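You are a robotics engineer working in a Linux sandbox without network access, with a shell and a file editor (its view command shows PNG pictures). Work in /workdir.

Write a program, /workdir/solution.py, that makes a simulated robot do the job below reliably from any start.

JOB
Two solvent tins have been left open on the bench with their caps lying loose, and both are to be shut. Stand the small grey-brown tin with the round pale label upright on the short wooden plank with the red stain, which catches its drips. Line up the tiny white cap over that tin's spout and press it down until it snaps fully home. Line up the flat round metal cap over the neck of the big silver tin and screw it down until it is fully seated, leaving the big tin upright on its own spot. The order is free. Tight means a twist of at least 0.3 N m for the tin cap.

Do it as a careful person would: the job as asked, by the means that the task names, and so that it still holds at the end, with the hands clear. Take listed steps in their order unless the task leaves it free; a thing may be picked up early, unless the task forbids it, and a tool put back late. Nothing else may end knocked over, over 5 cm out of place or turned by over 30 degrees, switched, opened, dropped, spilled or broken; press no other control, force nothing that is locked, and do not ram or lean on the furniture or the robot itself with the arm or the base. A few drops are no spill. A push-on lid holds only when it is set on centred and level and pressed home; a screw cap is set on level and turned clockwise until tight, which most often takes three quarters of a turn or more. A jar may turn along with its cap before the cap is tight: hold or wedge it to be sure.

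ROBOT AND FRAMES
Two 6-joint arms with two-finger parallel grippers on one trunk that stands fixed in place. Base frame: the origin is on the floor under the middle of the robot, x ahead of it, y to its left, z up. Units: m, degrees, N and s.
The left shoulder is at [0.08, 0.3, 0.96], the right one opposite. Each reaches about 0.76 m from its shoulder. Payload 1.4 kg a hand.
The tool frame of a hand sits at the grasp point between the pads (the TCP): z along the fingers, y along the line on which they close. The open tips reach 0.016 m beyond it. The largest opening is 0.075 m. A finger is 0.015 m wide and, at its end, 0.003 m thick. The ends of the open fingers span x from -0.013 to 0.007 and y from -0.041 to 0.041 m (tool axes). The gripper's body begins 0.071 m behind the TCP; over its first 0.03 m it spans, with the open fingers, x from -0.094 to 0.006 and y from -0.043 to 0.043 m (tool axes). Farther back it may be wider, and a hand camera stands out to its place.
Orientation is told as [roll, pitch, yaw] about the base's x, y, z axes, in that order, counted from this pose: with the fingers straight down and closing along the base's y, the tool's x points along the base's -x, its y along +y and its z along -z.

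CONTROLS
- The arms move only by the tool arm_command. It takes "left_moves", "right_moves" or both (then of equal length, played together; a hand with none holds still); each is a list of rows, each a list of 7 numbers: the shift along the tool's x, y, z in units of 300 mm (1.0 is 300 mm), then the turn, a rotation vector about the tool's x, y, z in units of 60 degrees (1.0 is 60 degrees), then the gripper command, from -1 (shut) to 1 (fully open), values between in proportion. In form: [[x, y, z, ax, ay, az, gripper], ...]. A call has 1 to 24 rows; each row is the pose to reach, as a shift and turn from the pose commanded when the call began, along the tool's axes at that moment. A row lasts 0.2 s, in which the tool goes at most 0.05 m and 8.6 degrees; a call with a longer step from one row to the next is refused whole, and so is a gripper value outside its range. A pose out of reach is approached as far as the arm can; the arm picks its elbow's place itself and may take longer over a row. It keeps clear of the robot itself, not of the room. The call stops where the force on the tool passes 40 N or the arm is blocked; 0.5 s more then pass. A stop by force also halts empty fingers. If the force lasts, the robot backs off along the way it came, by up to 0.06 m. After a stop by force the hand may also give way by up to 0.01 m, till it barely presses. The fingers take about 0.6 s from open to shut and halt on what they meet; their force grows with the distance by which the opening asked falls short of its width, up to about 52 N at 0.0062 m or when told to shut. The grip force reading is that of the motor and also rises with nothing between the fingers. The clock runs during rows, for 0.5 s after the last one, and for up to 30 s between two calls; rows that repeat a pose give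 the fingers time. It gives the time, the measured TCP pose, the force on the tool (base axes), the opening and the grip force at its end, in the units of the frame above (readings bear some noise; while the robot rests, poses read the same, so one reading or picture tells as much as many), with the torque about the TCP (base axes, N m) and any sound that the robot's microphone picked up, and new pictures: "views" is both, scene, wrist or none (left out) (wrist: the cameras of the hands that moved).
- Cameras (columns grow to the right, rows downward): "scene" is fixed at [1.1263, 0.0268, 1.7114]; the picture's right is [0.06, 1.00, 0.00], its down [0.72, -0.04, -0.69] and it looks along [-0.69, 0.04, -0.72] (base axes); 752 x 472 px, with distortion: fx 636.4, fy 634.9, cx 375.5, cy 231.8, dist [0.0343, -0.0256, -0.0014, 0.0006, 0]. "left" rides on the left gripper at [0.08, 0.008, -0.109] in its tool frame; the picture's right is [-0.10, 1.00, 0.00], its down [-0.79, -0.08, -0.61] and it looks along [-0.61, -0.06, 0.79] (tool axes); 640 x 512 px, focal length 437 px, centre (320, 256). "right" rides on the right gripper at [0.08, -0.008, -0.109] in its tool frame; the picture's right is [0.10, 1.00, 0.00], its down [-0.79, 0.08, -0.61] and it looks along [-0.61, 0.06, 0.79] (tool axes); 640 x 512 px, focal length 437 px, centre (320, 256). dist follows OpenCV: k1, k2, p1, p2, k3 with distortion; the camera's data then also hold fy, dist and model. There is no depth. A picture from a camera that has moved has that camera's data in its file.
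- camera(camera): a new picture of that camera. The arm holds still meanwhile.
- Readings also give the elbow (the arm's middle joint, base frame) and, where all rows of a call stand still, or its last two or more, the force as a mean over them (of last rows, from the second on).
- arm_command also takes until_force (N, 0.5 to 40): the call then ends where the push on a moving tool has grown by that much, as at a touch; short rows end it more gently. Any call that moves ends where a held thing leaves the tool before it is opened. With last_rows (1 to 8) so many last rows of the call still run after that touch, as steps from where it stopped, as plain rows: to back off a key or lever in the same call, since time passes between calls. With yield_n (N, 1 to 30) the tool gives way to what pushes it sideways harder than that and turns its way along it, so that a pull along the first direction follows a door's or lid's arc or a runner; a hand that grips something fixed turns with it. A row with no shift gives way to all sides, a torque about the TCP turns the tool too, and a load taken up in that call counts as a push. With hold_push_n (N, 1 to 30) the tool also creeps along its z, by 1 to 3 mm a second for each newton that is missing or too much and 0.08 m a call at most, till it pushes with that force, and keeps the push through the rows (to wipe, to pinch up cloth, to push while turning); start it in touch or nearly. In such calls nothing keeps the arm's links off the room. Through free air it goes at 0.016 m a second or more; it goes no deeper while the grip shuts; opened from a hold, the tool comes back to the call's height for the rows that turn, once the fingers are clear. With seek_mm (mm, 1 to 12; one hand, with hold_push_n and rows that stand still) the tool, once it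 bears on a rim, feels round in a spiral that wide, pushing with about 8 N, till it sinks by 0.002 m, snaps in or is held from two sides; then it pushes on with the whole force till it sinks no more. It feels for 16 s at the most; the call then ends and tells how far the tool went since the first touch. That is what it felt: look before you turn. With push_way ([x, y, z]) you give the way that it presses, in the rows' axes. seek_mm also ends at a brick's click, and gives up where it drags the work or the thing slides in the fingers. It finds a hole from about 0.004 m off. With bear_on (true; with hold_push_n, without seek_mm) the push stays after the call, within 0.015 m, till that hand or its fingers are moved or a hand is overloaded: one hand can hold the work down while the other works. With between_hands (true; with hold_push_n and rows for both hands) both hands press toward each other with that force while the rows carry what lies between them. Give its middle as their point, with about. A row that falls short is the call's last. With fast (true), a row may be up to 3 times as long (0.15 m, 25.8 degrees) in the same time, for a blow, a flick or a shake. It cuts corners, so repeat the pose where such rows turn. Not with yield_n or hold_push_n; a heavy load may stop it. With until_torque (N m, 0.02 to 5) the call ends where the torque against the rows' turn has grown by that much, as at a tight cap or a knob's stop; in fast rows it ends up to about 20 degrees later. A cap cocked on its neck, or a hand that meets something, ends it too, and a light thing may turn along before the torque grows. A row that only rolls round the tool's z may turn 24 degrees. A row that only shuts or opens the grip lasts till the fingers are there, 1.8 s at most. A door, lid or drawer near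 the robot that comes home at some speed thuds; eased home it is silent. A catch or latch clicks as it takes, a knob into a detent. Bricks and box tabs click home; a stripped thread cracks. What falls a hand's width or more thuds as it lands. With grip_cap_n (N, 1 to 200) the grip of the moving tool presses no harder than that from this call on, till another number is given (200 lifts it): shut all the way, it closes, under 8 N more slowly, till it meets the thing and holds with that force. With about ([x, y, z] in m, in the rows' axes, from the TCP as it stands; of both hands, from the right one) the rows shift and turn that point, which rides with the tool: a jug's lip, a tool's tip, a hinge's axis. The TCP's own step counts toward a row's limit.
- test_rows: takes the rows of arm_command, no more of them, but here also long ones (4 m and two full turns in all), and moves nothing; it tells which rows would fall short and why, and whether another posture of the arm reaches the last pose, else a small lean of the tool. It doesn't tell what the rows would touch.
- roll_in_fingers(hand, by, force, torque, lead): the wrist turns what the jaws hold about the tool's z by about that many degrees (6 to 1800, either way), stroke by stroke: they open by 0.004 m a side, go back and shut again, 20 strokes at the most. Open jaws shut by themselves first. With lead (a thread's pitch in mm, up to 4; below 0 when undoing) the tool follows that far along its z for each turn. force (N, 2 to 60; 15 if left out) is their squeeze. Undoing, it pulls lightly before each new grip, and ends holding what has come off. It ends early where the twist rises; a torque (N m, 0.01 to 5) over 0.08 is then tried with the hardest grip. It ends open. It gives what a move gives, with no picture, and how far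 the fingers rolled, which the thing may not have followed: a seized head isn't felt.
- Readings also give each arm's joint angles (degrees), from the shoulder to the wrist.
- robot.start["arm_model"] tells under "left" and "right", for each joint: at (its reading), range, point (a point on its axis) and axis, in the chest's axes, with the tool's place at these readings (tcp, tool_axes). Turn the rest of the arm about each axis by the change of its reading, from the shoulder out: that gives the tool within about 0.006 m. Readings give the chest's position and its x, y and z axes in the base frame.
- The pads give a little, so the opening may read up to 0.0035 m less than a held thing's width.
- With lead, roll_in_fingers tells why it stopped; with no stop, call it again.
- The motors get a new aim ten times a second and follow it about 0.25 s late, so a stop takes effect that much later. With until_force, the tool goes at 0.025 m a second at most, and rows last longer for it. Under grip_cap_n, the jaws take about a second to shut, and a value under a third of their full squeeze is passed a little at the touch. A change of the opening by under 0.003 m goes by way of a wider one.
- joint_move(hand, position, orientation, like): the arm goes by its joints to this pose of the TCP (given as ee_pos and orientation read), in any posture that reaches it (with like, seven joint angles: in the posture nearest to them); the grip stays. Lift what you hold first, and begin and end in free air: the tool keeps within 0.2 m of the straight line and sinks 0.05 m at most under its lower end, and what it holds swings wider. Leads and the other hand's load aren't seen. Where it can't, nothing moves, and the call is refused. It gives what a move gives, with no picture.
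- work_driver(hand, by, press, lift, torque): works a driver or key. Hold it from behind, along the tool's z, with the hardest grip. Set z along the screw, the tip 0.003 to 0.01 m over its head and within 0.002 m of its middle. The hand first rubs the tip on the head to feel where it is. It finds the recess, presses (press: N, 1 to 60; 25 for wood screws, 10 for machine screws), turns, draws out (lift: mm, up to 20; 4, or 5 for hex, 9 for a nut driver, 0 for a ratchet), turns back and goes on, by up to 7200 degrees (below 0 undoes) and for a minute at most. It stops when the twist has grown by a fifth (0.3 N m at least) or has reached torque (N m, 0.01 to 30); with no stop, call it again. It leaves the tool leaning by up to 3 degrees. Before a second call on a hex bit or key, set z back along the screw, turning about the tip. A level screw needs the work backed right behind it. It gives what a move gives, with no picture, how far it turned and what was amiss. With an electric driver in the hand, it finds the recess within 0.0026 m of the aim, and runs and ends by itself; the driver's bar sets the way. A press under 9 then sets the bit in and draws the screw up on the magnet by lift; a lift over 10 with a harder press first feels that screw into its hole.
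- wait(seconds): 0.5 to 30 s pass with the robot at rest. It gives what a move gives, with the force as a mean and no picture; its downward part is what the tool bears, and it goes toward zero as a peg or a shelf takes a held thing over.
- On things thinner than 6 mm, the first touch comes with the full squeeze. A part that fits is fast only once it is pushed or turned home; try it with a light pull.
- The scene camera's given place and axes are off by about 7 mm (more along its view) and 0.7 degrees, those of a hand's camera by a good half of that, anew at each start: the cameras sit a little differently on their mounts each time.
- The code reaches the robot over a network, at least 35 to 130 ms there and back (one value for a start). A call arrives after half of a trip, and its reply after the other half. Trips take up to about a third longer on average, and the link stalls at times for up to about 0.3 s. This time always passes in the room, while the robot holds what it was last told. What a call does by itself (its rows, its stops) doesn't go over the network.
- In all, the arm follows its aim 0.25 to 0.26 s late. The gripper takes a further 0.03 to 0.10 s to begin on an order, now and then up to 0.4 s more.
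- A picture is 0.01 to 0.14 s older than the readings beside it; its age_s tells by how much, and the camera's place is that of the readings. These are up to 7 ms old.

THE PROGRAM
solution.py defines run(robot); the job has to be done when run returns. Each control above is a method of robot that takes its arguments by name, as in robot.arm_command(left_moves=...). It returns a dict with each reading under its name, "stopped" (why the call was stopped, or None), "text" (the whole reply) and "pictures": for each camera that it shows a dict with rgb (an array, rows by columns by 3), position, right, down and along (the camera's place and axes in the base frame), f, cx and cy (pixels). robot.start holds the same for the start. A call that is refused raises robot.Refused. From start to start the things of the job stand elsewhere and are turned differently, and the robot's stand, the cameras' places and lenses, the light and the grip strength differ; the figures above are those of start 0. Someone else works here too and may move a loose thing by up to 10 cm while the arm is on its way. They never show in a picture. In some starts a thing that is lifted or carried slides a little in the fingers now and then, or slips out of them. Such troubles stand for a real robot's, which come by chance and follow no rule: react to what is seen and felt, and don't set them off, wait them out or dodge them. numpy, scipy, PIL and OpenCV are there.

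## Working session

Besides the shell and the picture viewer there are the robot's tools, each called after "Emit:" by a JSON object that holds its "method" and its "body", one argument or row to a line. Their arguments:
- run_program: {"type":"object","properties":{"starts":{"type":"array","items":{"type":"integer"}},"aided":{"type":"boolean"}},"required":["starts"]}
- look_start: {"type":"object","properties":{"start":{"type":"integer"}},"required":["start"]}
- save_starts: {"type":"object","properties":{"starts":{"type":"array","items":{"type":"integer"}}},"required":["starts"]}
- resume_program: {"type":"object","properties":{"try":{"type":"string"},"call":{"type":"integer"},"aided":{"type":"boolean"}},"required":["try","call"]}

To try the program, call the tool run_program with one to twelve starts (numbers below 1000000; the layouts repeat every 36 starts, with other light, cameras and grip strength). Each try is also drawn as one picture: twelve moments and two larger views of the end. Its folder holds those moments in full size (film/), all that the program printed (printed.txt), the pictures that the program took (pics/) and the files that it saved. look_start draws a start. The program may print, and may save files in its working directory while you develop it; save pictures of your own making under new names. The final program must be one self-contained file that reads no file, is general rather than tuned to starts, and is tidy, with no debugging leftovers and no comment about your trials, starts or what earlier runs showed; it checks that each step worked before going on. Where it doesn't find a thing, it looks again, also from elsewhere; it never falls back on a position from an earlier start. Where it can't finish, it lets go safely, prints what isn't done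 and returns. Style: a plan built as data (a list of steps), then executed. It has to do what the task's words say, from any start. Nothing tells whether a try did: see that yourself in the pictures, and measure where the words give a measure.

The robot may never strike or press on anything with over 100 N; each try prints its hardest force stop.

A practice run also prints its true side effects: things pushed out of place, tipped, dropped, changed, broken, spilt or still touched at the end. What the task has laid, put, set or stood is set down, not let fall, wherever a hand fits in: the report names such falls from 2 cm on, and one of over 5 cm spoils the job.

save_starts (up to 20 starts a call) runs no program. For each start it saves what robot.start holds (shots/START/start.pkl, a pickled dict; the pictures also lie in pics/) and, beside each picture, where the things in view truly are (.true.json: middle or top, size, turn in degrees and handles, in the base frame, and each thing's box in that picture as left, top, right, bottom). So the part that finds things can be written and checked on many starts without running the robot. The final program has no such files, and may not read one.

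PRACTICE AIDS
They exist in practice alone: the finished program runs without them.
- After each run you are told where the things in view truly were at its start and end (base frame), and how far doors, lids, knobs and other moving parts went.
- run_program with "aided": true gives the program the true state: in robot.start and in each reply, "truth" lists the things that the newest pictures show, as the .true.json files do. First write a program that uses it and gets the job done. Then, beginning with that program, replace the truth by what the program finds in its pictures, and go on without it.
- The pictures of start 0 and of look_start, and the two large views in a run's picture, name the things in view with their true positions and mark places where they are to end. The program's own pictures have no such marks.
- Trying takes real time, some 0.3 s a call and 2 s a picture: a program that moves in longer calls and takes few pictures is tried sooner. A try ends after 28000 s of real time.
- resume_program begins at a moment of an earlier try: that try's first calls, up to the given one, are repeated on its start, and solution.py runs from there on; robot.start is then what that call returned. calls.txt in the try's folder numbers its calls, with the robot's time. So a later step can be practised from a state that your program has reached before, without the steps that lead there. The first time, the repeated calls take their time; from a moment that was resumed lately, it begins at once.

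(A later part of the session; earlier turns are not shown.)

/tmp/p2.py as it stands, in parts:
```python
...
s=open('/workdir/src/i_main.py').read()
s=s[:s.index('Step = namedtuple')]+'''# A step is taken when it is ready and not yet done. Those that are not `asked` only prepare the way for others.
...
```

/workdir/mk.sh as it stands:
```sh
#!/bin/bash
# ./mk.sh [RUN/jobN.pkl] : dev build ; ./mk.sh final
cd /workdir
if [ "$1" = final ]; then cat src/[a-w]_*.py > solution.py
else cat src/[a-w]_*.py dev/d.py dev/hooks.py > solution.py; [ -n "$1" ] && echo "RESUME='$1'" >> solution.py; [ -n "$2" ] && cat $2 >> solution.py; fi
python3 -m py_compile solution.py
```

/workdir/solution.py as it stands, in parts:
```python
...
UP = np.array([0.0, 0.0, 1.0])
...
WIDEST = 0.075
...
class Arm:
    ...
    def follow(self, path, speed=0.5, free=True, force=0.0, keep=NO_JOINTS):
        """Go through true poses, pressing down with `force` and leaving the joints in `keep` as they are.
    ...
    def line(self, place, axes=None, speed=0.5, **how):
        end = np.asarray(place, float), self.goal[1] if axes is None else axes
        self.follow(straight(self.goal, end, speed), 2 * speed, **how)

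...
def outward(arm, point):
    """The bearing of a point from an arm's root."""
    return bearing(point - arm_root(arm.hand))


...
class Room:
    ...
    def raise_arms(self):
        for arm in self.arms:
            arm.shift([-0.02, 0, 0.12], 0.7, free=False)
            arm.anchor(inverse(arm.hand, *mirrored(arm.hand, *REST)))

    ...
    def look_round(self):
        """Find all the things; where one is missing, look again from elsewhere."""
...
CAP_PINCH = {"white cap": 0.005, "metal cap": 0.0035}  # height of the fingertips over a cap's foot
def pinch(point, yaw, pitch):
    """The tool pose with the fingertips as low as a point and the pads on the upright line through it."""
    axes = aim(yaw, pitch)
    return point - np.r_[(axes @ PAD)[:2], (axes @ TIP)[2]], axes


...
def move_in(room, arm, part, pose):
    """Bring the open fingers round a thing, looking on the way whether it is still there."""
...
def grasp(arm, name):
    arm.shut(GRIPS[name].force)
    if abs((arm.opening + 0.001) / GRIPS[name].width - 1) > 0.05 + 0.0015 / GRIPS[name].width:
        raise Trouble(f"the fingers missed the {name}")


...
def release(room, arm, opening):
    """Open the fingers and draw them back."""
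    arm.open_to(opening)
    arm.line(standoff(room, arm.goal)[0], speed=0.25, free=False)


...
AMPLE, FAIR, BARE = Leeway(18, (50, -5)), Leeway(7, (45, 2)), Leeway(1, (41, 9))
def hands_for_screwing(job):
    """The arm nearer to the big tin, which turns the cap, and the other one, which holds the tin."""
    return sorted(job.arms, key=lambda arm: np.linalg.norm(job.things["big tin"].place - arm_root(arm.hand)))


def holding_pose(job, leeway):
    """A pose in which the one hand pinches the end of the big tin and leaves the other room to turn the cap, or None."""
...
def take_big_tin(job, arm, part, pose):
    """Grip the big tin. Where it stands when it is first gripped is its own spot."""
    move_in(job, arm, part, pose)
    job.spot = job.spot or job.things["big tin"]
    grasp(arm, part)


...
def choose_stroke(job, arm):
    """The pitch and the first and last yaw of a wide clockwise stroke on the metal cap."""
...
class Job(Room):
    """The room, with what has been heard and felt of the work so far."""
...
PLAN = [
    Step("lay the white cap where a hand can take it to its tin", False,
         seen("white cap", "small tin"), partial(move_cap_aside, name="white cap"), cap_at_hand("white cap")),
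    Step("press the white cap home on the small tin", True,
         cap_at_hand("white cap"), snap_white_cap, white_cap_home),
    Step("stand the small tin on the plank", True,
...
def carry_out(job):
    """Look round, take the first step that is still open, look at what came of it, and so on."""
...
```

Emit:
{"method": "run_program", "body": {
  "starts": [411,7319,15874,62003,91250,138777,204816,355901,470022,583310,716544,899999],
  "aided": false
}}

```text
start 411: the program ran to its end; ended at 585 s after 344 calls; force stops 0; side effects: none; picture: runs/050_start411/film.png
truly, at the start (base frame, m): naphtha tin middle [0.62, 0.08, 0.962], turned -90.0 degrees; finish test plank middle [0.662, 0.373, 0.91], turned 50.0 degrees; thinner tin middle [0.64, -0.12, 0.993], turned -90.0 degrees; tin cap middle [0.58, -0.02, 0.906], turned -90.0 degrees; nine volt battery middle [0.81, 0.235, 0.924], turned -90.0 degrees; spare pickup middle [0.83, 0.3, 0.908], turned -82.0 degrees; grimy bridge cover middle [0.825, 0.4, 0.908], turned -78.0 degrees
truly, at the end (base frame, m): naphtha tin middle [0.663, 0.373, 0.982], turned -82.0 degrees; finish test plank middle [0.662, 0.373, 0.91], turned 50.0 degrees; thinner tin middle [0.635, -0.12, 0.993], turned -91.0 degrees; spout cap middle [0.663, 0.373, 1.04], turned -91.0 degrees; tin cap middle [0.634, -0.145, 1.083], turned -21.0 degrees
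truly, parts that move: cleaner start button slides from 0 (shut) to 3 (open) mm: -0 at the start, -0 to -0 on the way, -0 at the end; heat dial turns from 0 (shut) to 240 (open) degrees: 0 at the start, 0 to 0 on the way, 0 at the end; meter dial turns from 0 (shut) to 100 (open) degrees: 0 at the start, 0 to 0 on the way, 0 at the end

start 7319: the program ran to its end; ended at 662 s after 400 calls; force stops 0; side effects: none; picture: runs/050_start7319/film.png
truly, at the start (base frame, m): naphtha tin middle [0.62, -0.02, 0.962], turned -90.0 degrees; finish test plank middle [0.532, 0.174, 0.91], turned 88.0 degrees; thinner tin middle [0.64, -0.22, 0.993], turned -90.0 degrees; tin cap middle [0.58, -0.12, 0.906], turned -90.0 degrees; spout cap middle [0.57, 0.05, 0.908], turned -90.0 degrees; grimy bridge cover middle [0.825, 0.3, 0.908], turned -78.0 degrees; solder spool middle [0.82, -0.23, 0.917], turned -150.0 degrees; spare pickup middle [0.83, 0.2, 0.908], turned -82.0 degrees; nine volt battery middle [0.81, 0.135, 0.924], turned -90.0 degrees
truly, at the end (base frame, m): naphtha tin middle [0.534, 0.175, 0.982], turned -105.0 degrees; finish test plank middle [0.532, 0.174, 0.91], turned 88.0 degrees; thinner tin middle [0.639, -0.223, 0.993], turned -89.0 degrees; spout cap middle [0.534, 0.175, 1.04], turned -117.0 degrees; tin cap middle [0.639, -0.248, 1.083], turned 4.0 degrees
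truly, parts that move: heat dial turns from 0 (shut) to 240 (open) degrees: 0 at the start, 0 to 0 on the way, 0 at the end

start 15874: the program ran to its end; ended at 502 s after 295 calls; force stops 0; side effects: none; picture: runs/050_start15874/film.png
truly, at the start (base frame, m): naphtha tin middle [0.57, 0.03, 0.962], turned -90.0 degrees; finish test plank middle [0.615, 0.309, 0.91], turned 164.0 degrees; thinner tin middle [0.59, -0.17, 0.993], turned -90.0 degrees; spout cap middle [0.52, 0.1, 0.908], turned -90.0 degrees; tin cap middle [0.53, -0.07, 0.906], turned -90.0 degrees; nine volt battery middle [0.76, 0.185, 0.924], turned -90.0 degrees; grimy bridge cover middle [0.775, 0.35, 0.908], turned -78.0 degrees; spare pickup middle [0.78, 0.25, 0.908], turned -82.0 degrees; solder spool middle [0.77, -0.18, 0.917], turned -150.0 degrees; iron cord middle [0.805, -0.379, 0.906]; wiring block middle [0.78, -0.085, 0.916], turned -90.0 degrees; nine volt battery middle [0.82, 0.185, 0.924], turned -80.0 degrees
truly, at the end (base frame, m): naphtha tin middle [0.619, 0.309, 0.982], turned -90.0 degrees; finish test plank middle [0.615, 0.309, 0.91], turned 164.0 degrees; thinner tin middle [0.589, -0.171, 0.993], turned -83.0 degrees; tin cap middle [0.592, -0.195, 1.083], turned 18.0 degrees; spout cap middle [0.619, 0.309, 1.04], turned -96.0 degrees
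truly, parts that move: cleaner start button slides from 0 (shut) to 3 (open) mm: -0 at the start, -0 to -0 on the way, -0 at the end; meter dial turns from 0 (shut) to 100 (open) degrees: 0 at the start, 0 to 0 on the way, 0 at the end

start 62003: the program ran to its end; ended at 630 s after 411 calls; force stops 0; side effects: none; picture: runs/050_start62003/film.png
truly, at the start (base frame, m): naphtha tin middle [0.62, -0.02, 0.962], turned -90.0 degrees; finish test plank middle [0.532, 0.174, 0.91], turned 88.0 degrees; thinner tin middle [0.64, -0.22, 0.993], turned -90.0 degrees; tin cap middle [0.58, -0.12, 0.906], turned -90.0 degrees; spout cap middle [0.57, 0.05, 0.908], turned -90.0 degrees; grimy bridge cover middle [0.825, 0.3, 0.908], turned -78.0 degrees; solder spool middle [0.82, -0.23, 0.917], turned -150.0 degrees; spare pickup middle [0.83, 0.2, 0.908], turned -82.0 degrees; nine volt battery middle [0.81, 0.135, 0.924], turned -90.0 degrees
truly, at the end (base frame, m): naphtha tin middle [0.534, 0.173, 0.982], turned -107.0 degrees; finish test plank middle [0.532, 0.174, 0.91], turned 88.0 degrees; thinner tin middle [0.64, -0.221, 0.993], turned -88.0 degrees; spout cap middle [0.534, 0.173, 1.04], turned -115.0 degrees; tin cap middle [0.641, -0.246, 1.083], turned 16.0 degrees
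truly, parts that move: heat dial turns from 0 (shut) to 240 (open) degrees: 0 at the start, 0 to 0 on the way, 0 at the end

start 91250: the program ran to its end; ended at 472 s after 286 calls; force stops 0; side effects: none; picture: runs/050_start91250/film.png
truly, at the start (base frame, m): naphtha tin middle [0.52, 0.03, 0.962], turned -90.0 degrees; finish test plank middle [0.498, 0.31, 0.91], turned -110.0 degrees; thinner tin middle [0.54, -0.17, 0.993], turned -90.0 degrees; spout cap middle [0.47, 0.1, 0.908], turned -90.0 degrees; tin cap middle [0.48, -0.07, 0.906], turned -90.0 degrees; grimy bridge cover middle [0.725, 0.35, 0.908], turned -78.0 degrees; nine volt battery middle [0.71, 0.185, 0.924], turned -90.0 degrees; spare pickup middle [0.73, 0.25, 0.908], turned -82.0 degrees; solder spool middle [0.72, -0.18, 0.917], turned -150.0 degrees
truly, at the end (base frame, m): naphtha tin middle [0.501, 0.311, 0.982], turned -89.0 degrees; finish test plank middle [0.498, 0.31, 0.91], turned -110.0 degrees; thinner tin middle [0.539, -0.17, 0.993], turned -90.0 degrees; spout cap middle [0.501, 0.311, 1.04], turned -94.0 degrees; tin cap middle [0.538, -0.195, 1.083], turned 18.0 degrees
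truly, parts that move: cleaner start button slides from 0 (shut) to 3 (open) mm: -0 at the start, -0 to -0 on the way, -0 at the end; meter dial turns from 0 (shut) to 100 (open) degrees: 0 at the start, 0 to 0 on the way, 0 at the end

start 138777: the program ran to its end; ended at 579 s after 352 calls; force stops 0; side effects: none; picture: runs/050_start138777/film.png
truly, at the start (base frame, m): naphtha tin middle [0.62, 0.08, 0.962], turned -90.0 degrees; finish test plank middle [0.589, 0.314, 0.91], turned -106.0 degrees; thinner tin middle [0.64, -0.12, 0.993], turned -90.0 degrees; spout cap middle [0.57, 0.15, 0.908], turned -90.0 degrees; tin cap middle [0.58, -0.02, 0.906], turned -90.0 degrees; nine volt battery middle [0.81, 0.235, 0.924], turned -90.0 degrees; spare pickup middle [0.83, 0.3, 0.908], turned -82.0 degrees; grimy bridge cover middle [0.825, 0.4, 0.908], turned -78.0 degrees
truly, at the end (base frame, m): naphtha tin middle [0.594, 0.314, 0.982], turned -88.0 degrees; finish test plank middle [0.589, 0.314, 0.91], turned -106.0 degrees; thinner tin middle [0.64, -0.118, 0.993], turned -90.0 degrees; spout cap middle [0.594, 0.314, 1.04], turned -94.0 degrees; tin cap middle [0.64, -0.143, 1.083], turned -22.0 degrees
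truly, parts that move: cleaner start button slides from 0 (shut) to 3 (open) mm: -0 at the start, -0 to -0 on the way, -0 at the end; heat dial turns from 0 (shut) to 240 (open) degrees: 0 at the start, 0 to 0 on the way, 0 at the end

start 204816: the program ran to its end; ended at 651 s after 410 calls; force stops 0; side effects: none; picture: runs/050_start204816/film.png
truly, at the start (base frame, m): naphtha tin middle [0.52, -0.07, 0.962], turned -90.0 degrees; finish test plank middle [0.553, 0.228, 0.91], turned -61.0 degrees; thinner tin middle [0.54, -0.27, 0.993], turned -90.0 degrees; tin cap middle [0.48, -0.17, 0.906], turned -90.0 degrees; spout cap middle [0.47, 0.0, 0.908], turned -90.0 degrees; solder spool middle [0.72, -0.28, 0.917], turned -150.0 degrees; grimy bridge cover middle [0.725, 0.25, 0.908], turned -78.0 degrees; wiring block middle [0.73, -0.185, 0.916], turned -90.0 degrees
truly, at the end (base frame, m): naphtha tin middle [0.556, 0.227, 0.982], turned -97.0 degrees; finish test plank middle [0.553, 0.228, 0.91], turned -61.0 degrees; thinner tin middle [0.535, -0.27, 0.993], turned -89.0 degrees; tin cap middle [0.535, -0.295, 1.083], turned -34.0 degrees; spout cap middle [0.556, 0.227, 1.04], turned -112.0 degrees
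truly, parts that move: cleaner start button slides from 0 (shut) to 3 (open) mm: -0 at the start, -0 to -0 on the way, -0 at the end; heat dial turns from 0 (shut) to 240 (open) degrees: 0 at the start, 0 to 0 on the way, 0 at the end; meter dial turns from 0 (shut) to 100 (open) degrees: 0 at the start, 0 to 0 on the way, 0 at the end

start 355901: the program ran to its end; ended at 489 s after 286 calls; force stops 0; side effects: none; picture: runs/050_start355901/film.png
truly, at the start (base frame, m): naphtha tin middle [0.57, 0.08, 0.962], turned -90.0 degrees; finish test plank middle [0.534, 0.273, 0.91], turned 154.0 degrees; thinner tin middle [0.59, -0.12, 0.993], turned -90.0 degrees; spout cap middle [0.52, 0.15, 0.908], turned -90.0 degrees; tin cap middle [0.53, -0.02, 0.906], turned -90.0 degrees; nine volt battery middle [0.76, 0.235, 0.924], turned -90.0 degrees; spare pickup middle [0.78, 0.3, 0.908], turned -82.0 degrees; grimy bridge cover middle [0.775, 0.4, 0.908], turned -78.0 degrees; iron cord middle [0.805, -0.329, 0.906]; solder spool middle [0.77, -0.13, 0.917], turned -150.0 degrees; nine volt battery middle [0.82, 0.235, 0.924], turned -80.0 degrees; red probe lead middle [0.803, 0.145, 0.903]
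truly, at the end (base frame, m): naphtha tin middle [0.539, 0.272, 0.982], turned -93.0 degrees; finish test plank middle [0.534, 0.273, 0.91], turned 153.0 degrees; thinner tin middle [0.588, -0.12, 0.993], turned -83.0 degrees; spout cap middle [0.539, 0.272, 1.04], turned -99.0 degrees; tin cap middle [0.591, -0.145, 1.083], turned 18.0 degrees
truly, parts that move: cleaner start button slides from 0 (shut) to 3 (open) mm: -0 at the start, -0 to -0 on the way, -0 at the end

start 470022: the program ran to its end; ended at 666 s after 399 calls; force stops 0; side effects: none; picture: runs/050_start470022/film.png
truly, at the start (base frame, m): naphtha tin middle [0.62, 0.03, 0.962], turned -90.0 degrees; finish test plank middle [0.689, 0.244, 0.91], turned 132.0 degrees; thinner tin middle [0.64, -0.17, 0.993], turned -90.0 degrees; spout cap middle [0.57, 0.1, 0.908], turned -90.0 degrees; tin cap middle [0.58, -0.07, 0.906], turned -90.0 degrees; nine volt battery middle [0.81, 0.185, 0.924], turned -90.0 degrees; grimy bridge cover middle [0.825, 0.35, 0.908], turned -78.0 degrees; spare pickup middle [0.83, 0.25, 0.908], turned -82.0 degrees
truly, at the end (base frame, m): naphtha tin middle [0.691, 0.244, 0.982], turned -93.0 degrees; finish test plank middle [0.689, 0.244, 0.91], turned 132.0 degrees; thinner tin middle [0.639, -0.172, 0.993], turned -90.0 degrees; tin cap middle [0.64, -0.197, 1.083], turned 1.0 degrees; spout cap middle [0.691, 0.244, 1.04], turned -97.0 degrees
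truly, parts that move: heat dial turns from 0 (shut) to 240 (open) degrees: 0 at the start, 0 to 0 on the way, 0 at the end; meter dial turns from 0 (shut) to 100 (open) degrees: 0 at the start, 0 to 0 on the way, 0 at the end

start 583310: the program ran to its end; ended at 614 s after 365 calls; force stops 0; side effects: none; picture: runs/050_start583310/film.png
truly, at the start (base frame, m): naphtha tin middle [0.57, -0.02, 0.962], turned -90.0 degrees; finish test plank middle [0.54, 0.241, 0.91], turned -84.0 degrees; thinner tin middle [0.59, -0.22, 0.993], turned -90.0 degrees; tin cap middle [0.53, -0.12, 0.906], turned -90.0 degrees; spout cap middle [0.52, 0.05, 0.908], turned -90.0 degrees
truly, at the end (base frame, m): naphtha tin middle [0.545, 0.243, 0.982], turned -97.0 degrees; finish test plank middle [0.54, 0.241, 0.91], turned -84.0 degrees; thinner tin middle [0.586, -0.223, 0.993], turned -89.0 degrees; spout cap middle [0.545, 0.243, 1.04], turned -75.0 degrees; tin cap middle [0.587, -0.248, 1.083], turned 11.0 degrees
truly, parts that move: cleaner start button slides from 0 (shut) to 3 (open) mm: -0 at the start, -0 to -0 on the way, -0 at the end; heat dial turns from 0 (shut) to 240 (open) degrees: 0 at the start, 0 to 0 on the way, 0 at the end; meter dial turns from 0 (shut) to 100 (open) degrees: 0 at the start, 0 to 0 on the way, 0 at the end

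start 716544: the program ran to its end; ended at 657 s after 403 calls; force stops 0; side effects: none; picture: runs/050_start716544/film.png
truly, at the start (base frame, m): naphtha tin middle [0.62, 0.08, 0.962], turned -90.0 degrees; finish test plank middle [0.666, 0.246, 0.91], turned -102.0 degrees; thinner tin middle [0.64, -0.12, 0.993], turned -90.0 degrees; spout cap middle [0.57, 0.15, 0.908], turned -90.0 degrees; tin cap middle [0.58, -0.02, 0.906], turned -90.0 degrees; nine volt battery middle [0.81, 0.235, 0.924], turned -90.0 degrees; spare pickup middle [0.83, 0.3, 0.908], turned -82.0 degrees; grimy bridge cover middle [0.825, 0.4, 0.908], turned -78.0 degrees
truly, at the end (base frame, m): naphtha tin middle [0.667, 0.249, 0.982], turned -95.0 degrees; finish test plank middle [0.666, 0.246, 0.91], turned -102.0 degrees; thinner tin middle [0.636, -0.118, 0.993], turned -91.0 degrees; tin cap middle [0.635, -0.143, 1.083], turned -32.0 degrees; spout cap middle [0.667, 0.249, 1.04], turned -103.0 degrees
truly, parts that move: heat dial turns from 0 (shut) to 240 (open) degrees: 0 at the start, 0 to 0 on the way, 0 at the end; meter dial turns from 0 (shut) to 100 (open) degrees: 0 at the start, 0 to 0 on the way, 0 at the end

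start 899999: the program ran to its end; ended at 595 s after 369 calls; force stops 0; side effects: none; picture: runs/050_start899999/film.png
truly, at the start (base frame, m): naphtha tin middle [0.57, -0.02, 0.962], turned -90.0 degrees; finish test plank middle [0.508, 0.262, 0.91], turned -45.0 degrees; thinner tin middle [0.59, -0.22, 0.993], turned -90.0 degrees; tin cap middle [0.53, -0.12, 0.906], turned -90.0 degrees; spout cap middle [0.52, 0.05, 0.908], turned -90.0 degrees; grimy bridge cover middle [0.775, 0.3, 0.908], turned -78.0 degrees; spare pickup middle [0.78, 0.2, 0.908], turned -82.0 degrees; nine volt battery middle [0.76, 0.135, 0.924], turned -90.0 degrees; parts dish middle [0.8, 0.45, 0.921], turned -90.0 degrees
truly, at the end (base frame, m): naphtha tin middle [0.508, 0.263, 0.982], turned -95.0 degrees; finish test plank middle [0.508, 0.262, 0.91], turned -45.0 degrees; thinner tin middle [0.59, -0.224, 0.993], turned -90.0 degrees; spout cap middle [0.508, 0.263, 1.04], turned -75.0 degrees; tin cap middle [0.59, -0.249, 1.083], turned -21.0 degrees
truly, parts that move: heat dial turns from 0 (shut) to 240 (open) degrees: 0 at the start, 0 to 0 on the way, 0 at the end; meter dial turns from 0 (shut) to 100 (open) degrees: 0 at the start, 0 to 0 on the way, 0 at the end
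```

```bash
cd /workdir && md5sum solution.py runs/050_start411/solution.py && cat src/[a-w]_*.py | md5sum; for s in 411 7319 15874 62003 91250 138777 204816 355901 470022 583310 716544 899999; do echo -n "$s:$(ls -d runs/*_start$s | wc -l) "; done; echo; cat runs/050_*/printed.txt | wc -c; ls runs/050_start411/film; python3 - <<'EOF'
import cv2,glob,numpy as np
ims=[]
for r in sorted(glob.glob('/workdir/runs/050_*')):
    im=cv2.imread(r+'/film.png')[600:1000,0:640]
    im=im.copy(); cv2.putText(im,r.split('start')[-1],(5,22),0,.8,(255,255,255),2); ims.append(im)
cv2.imwrite('/tmp/a.png',np.vstack([np.hstack(ims[i:i+3]) for i in range(0,12,3)]))
EOF
```

```text
03018e214217123d21ae1c4bea952c10  solution.py
03018e214217123d21ae1c4bea952c10  runs/050_start411/solution.py
03018e214217123d21ae1c4bea952c10  -
411:1 7319:1 15874:1 62003:1 91250:1 138777:1 204816:1 355901:1 470022:1 583310:1 716544:1 899999:1 
0
00_0s.png
01_25s.png
02_74s.png
03_98s.png
04_125s.png
05_160s.png
06_191s.png
07_239s.png
08_301s.png
09_385s.png
10_475s.png
11_585s.png
```

View /tmp/a.png

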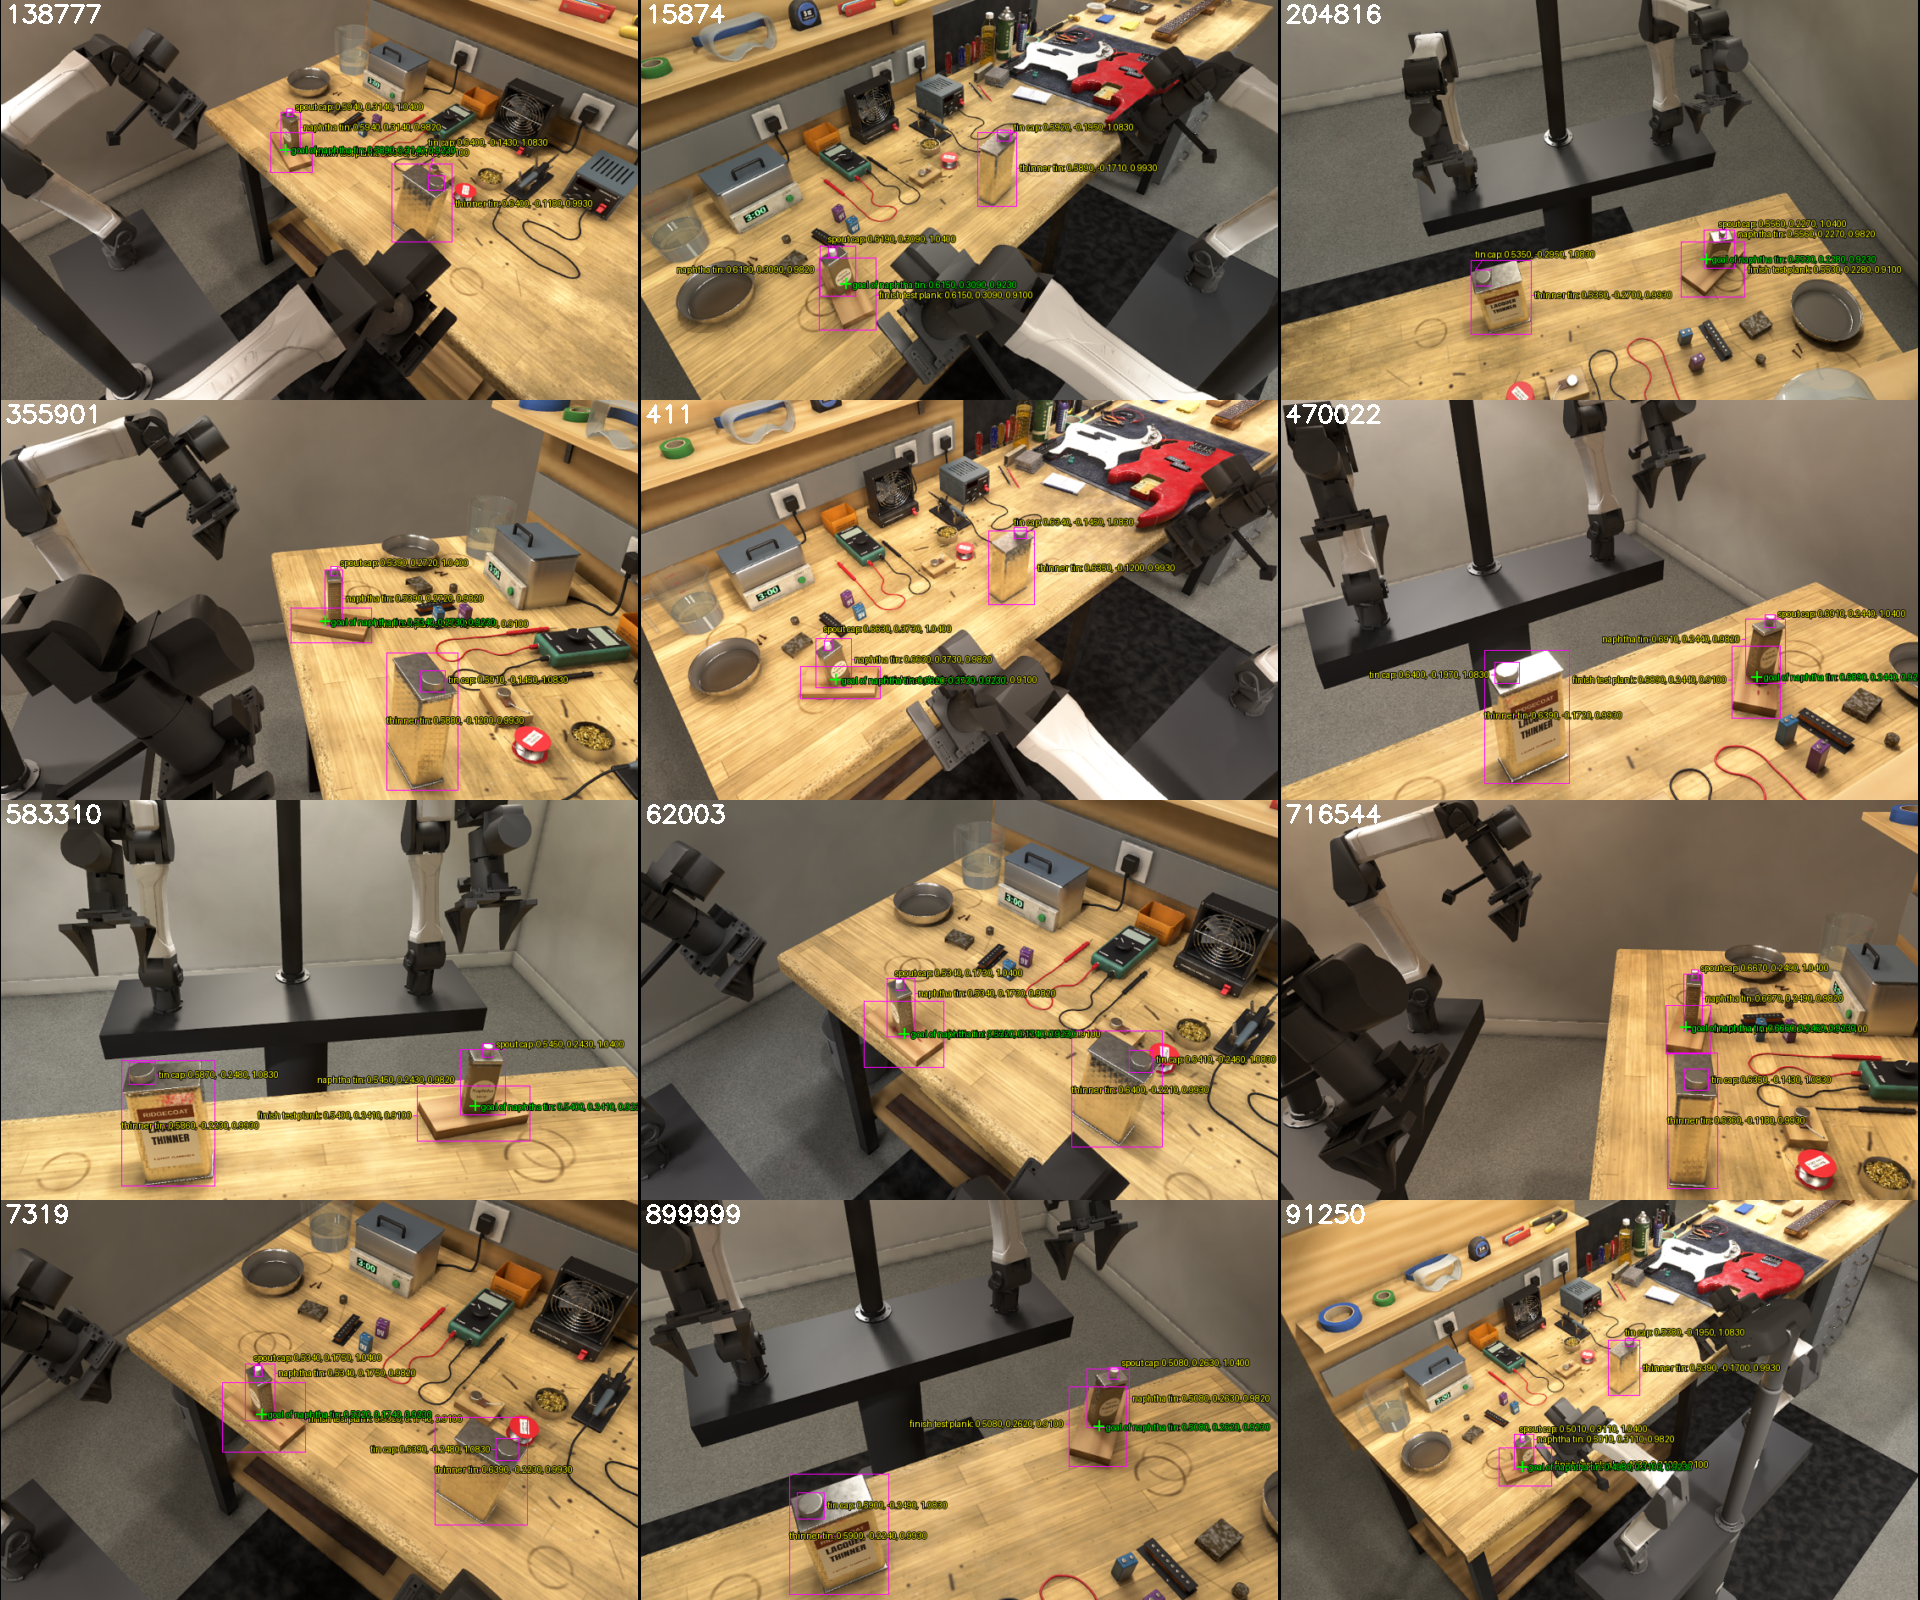

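```bash
cd /workdir && cp solution.py dev/final_050.py && cat > dev/unscrew.py <<'EOF'


# ---- test only: after the job, undo the cap and read the twist
_slides=[]; _slide=slide_big_tin
def slide_big_tin(job,there): _slides.append(there); _slide(job,there)
def run(robot):
    job=Job(robot); job.raise_arms(); carry_out(job)
    print("job done:",[s.done(job) for s in PLAN if s.asked],"turned",job.turned,"slides",len(_slides))
    if _slides: _slide(job,_slides[-2]); job.look_round()
    arm,holder=hands_for_screwing(job); name="metal cap"
    take_big_tin(job,holder,"big tin",holding_pose(job,AMPLE) or holding_pose(job,FAIR) or holding_pose(job,BARE))
    pitch,first,last=choose_stroke(job,arm)
    def pose(yaw):
        point=job.things[name].place+CAP_PINCH[name]*UP
        return pinch(point,outward(arm,point)+yaw,pitch)
    move_in(job,arm,name,pose(last)); grasp(arm,name); T=[]
    for yaw in np.arange(last+1.5,min(first,last+45),1.5):
        arm.line(*pose(yaw),speed=.6,force=2); T.append(arm.twist)
    print("undo twist",T)
    arm.follow([arm.goal],free=False); release(job,arm,.055); release(job,holder,WIDEST)
EOF
cat dev/final_050.py dev/unscrew.py > solution.py && python3 -m py_compile solution.py
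```

```text
(no output)
```

Emit:
{"method": "run_program", "body": {
  "starts": [91250,470022,15874],
  "aided": true
}}

```text
start 91250: the program ran to its end; ended at 535 s after 334 calls; force stops 0; side effects: none; picture: runs/051_start91250/film.png
truly, at the start (base frame, m): naphtha tin middle [0.52, 0.03, 0.962], turned -90.0 degrees; finish test plank middle [0.498, 0.31, 0.91], turned -110.0 degrees; thinner tin middle [0.54, -0.17, 0.993], turned -90.0 degrees; spout cap middle [0.47, 0.1, 0.908], turned -90.0 degrees; tin cap middle [0.48, -0.07, 0.906], turned -90.0 degrees; grimy bridge cover middle [0.725, 0.35, 0.908], turned -78.0 degrees; nine volt battery middle [0.71, 0.185, 0.924], turned -90.0 degrees; spare pickup middle [0.73, 0.25, 0.908], turned -82.0 degrees; solder spool middle [0.72, -0.18, 0.917], turned -150.0 degrees
truly, at the end (base frame, m): naphtha tin middle [0.502, 0.31, 0.982], turned -89.0 degrees; finish test plank middle [0.498, 0.31, 0.91], turned -110.0 degrees; thinner tin middle [0.54, -0.171, 0.993], turned -90.0 degrees; tin cap middle [0.54, -0.196, 1.084], turned 65.0 degrees; wiring block middle [0.73, -0.085, 0.916], turned -90.0 degrees; solder spool middle [0.72, -0.18, 0.917], turned -150.0 degrees; black probe lead middle [0.755, -0.002, 0.903]; red probe lead middle [0.753, 0.095, 0.903]; brass wool pot middle [0.82, -0.19, 0.913], turned -90.0 degrees; nine volt battery middle [0.71, 0.185, 0.924], turned -90.0 degrees; nine volt battery middle [0.77, 0.185, 0.924], turned -80.0 degrees; black test probe middle [0.896, -0.028, 0.905], turned -90.0 degrees; iron cord middle [0.755, -0.379, 0.906]; spout cap middle [0.502, 0.31, 1.04], turned -94.0 degrees; spare pickup middle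 [0.73, 0.25, 0.908], turned -82.0 degrees; soldering iron middle [0.919, -0.268, 0.943], turned -90.0 degrees
truly, parts that move: cleaner start button slides from 0 (shut) to 3 (open) mm: -0 at the start, -0 to -0 on the way, -0 at the end; meter dial turns from 0 (shut) to 100 (open) degrees: 0 at the start, 0 to 0 on the way, 0 at the end
job done: [np.True_, np.True_, np.True_, np.True_, True] turned 269 slides 0
undo twist [-0.45, -0.51, -0.5, -0.56, -0.46, -0.51, -0.41, -0.4, -0.31, -0.35, -0.21, -0.25, -0.17, -0.15, -0.09, -0.1, -0.15, -0.09, -0.1, -0.12, -0.12, -0.09, -0.12, -0.13, -0.13, -0.12, -0.13, -0.09, -0.13]

start 470022: the program ran to its end; ended at 774 s after 475 calls; force stops 0; side effects: none; picture: runs/051_start470022/film.png
truly, at the start (base frame, m): naphtha tin middle [0.62, 0.03, 0.962], turned -90.0 degrees; finish test plank middle [0.689, 0.244, 0.91], turned 132.0 degrees; thinner tin middle [0.64, -0.17, 0.993], turned -90.0 degrees; spout cap middle [0.57, 0.1, 0.908], turned -90.0 degrees; tin cap middle [0.58, -0.07, 0.906], turned -90.0 degrees; nine volt battery middle [0.81, 0.185, 0.924], turned -90.0 degrees; grimy bridge cover middle [0.825, 0.35, 0.908], turned -78.0 degrees; spare pickup middle [0.83, 0.25, 0.908], turned -82.0 degrees
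truly, at the end (base frame, m): naphtha tin middle [0.692, 0.244, 0.982], turned -94.0 degrees; finish test plank middle [0.689, 0.244, 0.91], turned 132.0 degrees; thinner tin middle [0.623, -0.161, 0.993], turned -69.0 degrees; tin cap middle [0.632, -0.185, 1.084], turned 61.0 degrees; wiring block middle [0.83, -0.085, 0.916], turned -90.0 degrees; black probe lead middle [0.855, -0.002, 0.903]; red probe lead middle [0.853, 0.095, 0.903]; spout cap middle [0.692, 0.244, 1.04], turned -99.0 degrees; nine volt battery middle [0.81, 0.185, 0.924], turned -90.0 degrees; nine volt battery middle [0.87, 0.185, 0.924], turned -80.0 degrees; spare pickup middle [0.83, 0.25, 0.908], turned -82.0 degrees
truly, parts that move: heat dial turns from 0 (shut) to 240 (open) degrees: 0 at the start, 0 to 0 on the way, 0 at the end
job done: [np.True_, np.True_, np.True_, np.True_, True] turned 268 slides 2
undo twist [-0.29, -0.41, -0.43, -0.5, -0.53, -0.52, -0.53, -0.48, -0.52, -0.49, -0.41, -0.42, -0.37, -0.27, -0.29, -0.24, -0.2, -0.09, -0.16, -0.12, -0.09, -0.12, -0.09, -0.11, -0.09, -0.07, -0.07, -0.1, -0.14]

start 15874: the program ran to its end; ended at 574 s after 349 calls; force stops 0; side effects: none; picture: runs/051_start15874/film.png
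truly, at the start (base frame, m): naphtha tin middle [0.57, 0.03, 0.962], turned -90.0 degrees; finish test plank middle [0.615, 0.309, 0.91], turned 164.0 degrees; thinner tin middle [0.59, -0.17, 0.993], turned -90.0 degrees; spout cap middle [0.52, 0.1, 0.908], turned -90.0 degrees; tin cap middle [0.53, -0.07, 0.906], turned -90.0 degrees; nine volt battery middle [0.76, 0.185, 0.924], turned -90.0 degrees; grimy bridge cover middle [0.775, 0.35, 0.908], turned -78.0 degrees; spare pickup middle [0.78, 0.25, 0.908], turned -82.0 degrees; solder spool middle [0.77, -0.18, 0.917], turned -150.0 degrees; iron cord middle [0.805, -0.379, 0.906]; wiring block middle [0.78, -0.085, 0.916], turned -90.0 degrees; nine volt battery middle [0.82, 0.185, 0.924], turned -80.0 degrees
truly, at the end (base frame, m): naphtha tin middle [0.618, 0.308, 0.982], turned -90.0 degrees; finish test plank middle [0.615, 0.309, 0.91], turned 164.0 degrees; thinner tin middle [0.588, -0.173, 0.993], turned -75.0 degrees; tin cap middle [0.594, -0.197, 1.084], turned 62.0 degrees; wiring block middle [0.78, -0.085, 0.916], turned -90.0 degrees; black probe lead middle [0.805, -0.002, 0.903]; red probe lead middle [0.803, 0.095, 0.903]; brass wool pot middle [0.87, -0.19, 0.913], turned -90.0 degrees; nine volt battery middle [0.76, 0.185, 0.924], turned -90.0 degrees; iron cord middle [0.805, -0.379, 0.906]; nine volt battery middle [0.82, 0.185, 0.924], turned -80.0 degrees; black test probe middle [0.946, -0.028, 0.905], turned -90.0 degrees; spout cap middle [0.618, 0.308, 1.04], turned -92.0 degrees; spare pickup middle [0.78, 0.25, 0.908], turned -82.0 degrees; soldering iron middle [0.969, -0.268, 0.943], turned -90.0 degrees; iron stand middle [0.95, -0.265, 0.93], turned -90.0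 degrees
truly, parts that move: cleaner start button slides from 0 (shut) to 3 (open) mm: -0 at the start, -0 to -0 on the way, -0 at the end; meter dial turns from 0 (shut) to 100 (open) degrees: 0 at the start, 0 to 0 on the way, 0 at the end; heat dial turns from 0 (shut) to 240 (open) degrees: 0 at the start, 0 to 0 on the way, 0 at the end
job done: [np.True_, np.True_, np.True_, np.True_, True] turned 266 slides 0
undo twist [-0.28, -0.31, -0.33, -0.48, -0.55, -0.51, -0.55, -0.44, -0.42, -0.37, -0.38, -0.26, -0.32, -0.29, -0.16, -0.18, -0.22, -0.18, -0.18, -0.09, -0.11, -0.1, -0.11, -0.07, -0.04, -0.08, -0.1, -0.1, -0.09]
```

```bash
cd /workdir && ./mk.sh final && md5sum solution.py dev/final_050.py && wc -l solution.py && sed -n 1,60p solution.py
```

```text
03018e214217123d21ae1c4bea952c10  solution.py
03018e214217123d21ae1c4bea952c10  dev/final_050.py
1707 solution.py
"""Shut two solvent tins: snap the white cap on the small one and stand it on the plank, screw the metal cap on the big one.

The hands' cameras first tour the bench. Those pictures calibrate the arms, and the outlines of the things are fitted
to them. Each cap is lined up by sight, with the free hand's camera looking on from the side. The steps are listed in
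PLAN, at the end; after each of them the robot looks round again to see what is done.
"""
import copy
from collections import Counter, namedtuple
from contextlib import suppress
from functools import partial
from itertools import product

import cv2
import numpy as np
from scipy.linalg import block_diag
from scipy.sparse import coo_matrix
from scipy.sparse.csgraph import connected_components
from scipy.spatial.transform import Rotation

# ---------------------------------------------------------------- geometry

UP = np.array([0.0, 0.0, 1.0])
FINGERS_DOWN = np.diag([-1.0, 1.0, -1.0])


def turn(vector):
    """Rotation matrix of a rotation vector in radians."""
    return cv2.Rodrigues(np.asarray(vector, float))[0]


def turn_of(rotation):
    """Rotation vector, in degrees, of a rotation matrix."""
    return Rotation.from_matrix(rotation).as_rotvec(degrees=True)


def rx(degrees):
    return turn([np.radians(degrees), 0, 0])


def ry(degrees):
    return turn([0, np.radians(degrees), 0])


def rz(degrees):
    return turn([0, 0, np.radians(degrees)])


def aim(yaw, pitch, roll=0.0):
    """Tool axes with the fingers raised by `pitch` from straight down, toward the bearing `yaw`."""
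    return rz(yaw) @ ry(-pitch) @ FINGERS_DOWN @ rz(roll)


def heading(yaw):
    return rz(yaw)[:, 0]


def bearing(vector):
    return float(np.degrees(np.arctan2(vector[1], vector[0])))
```

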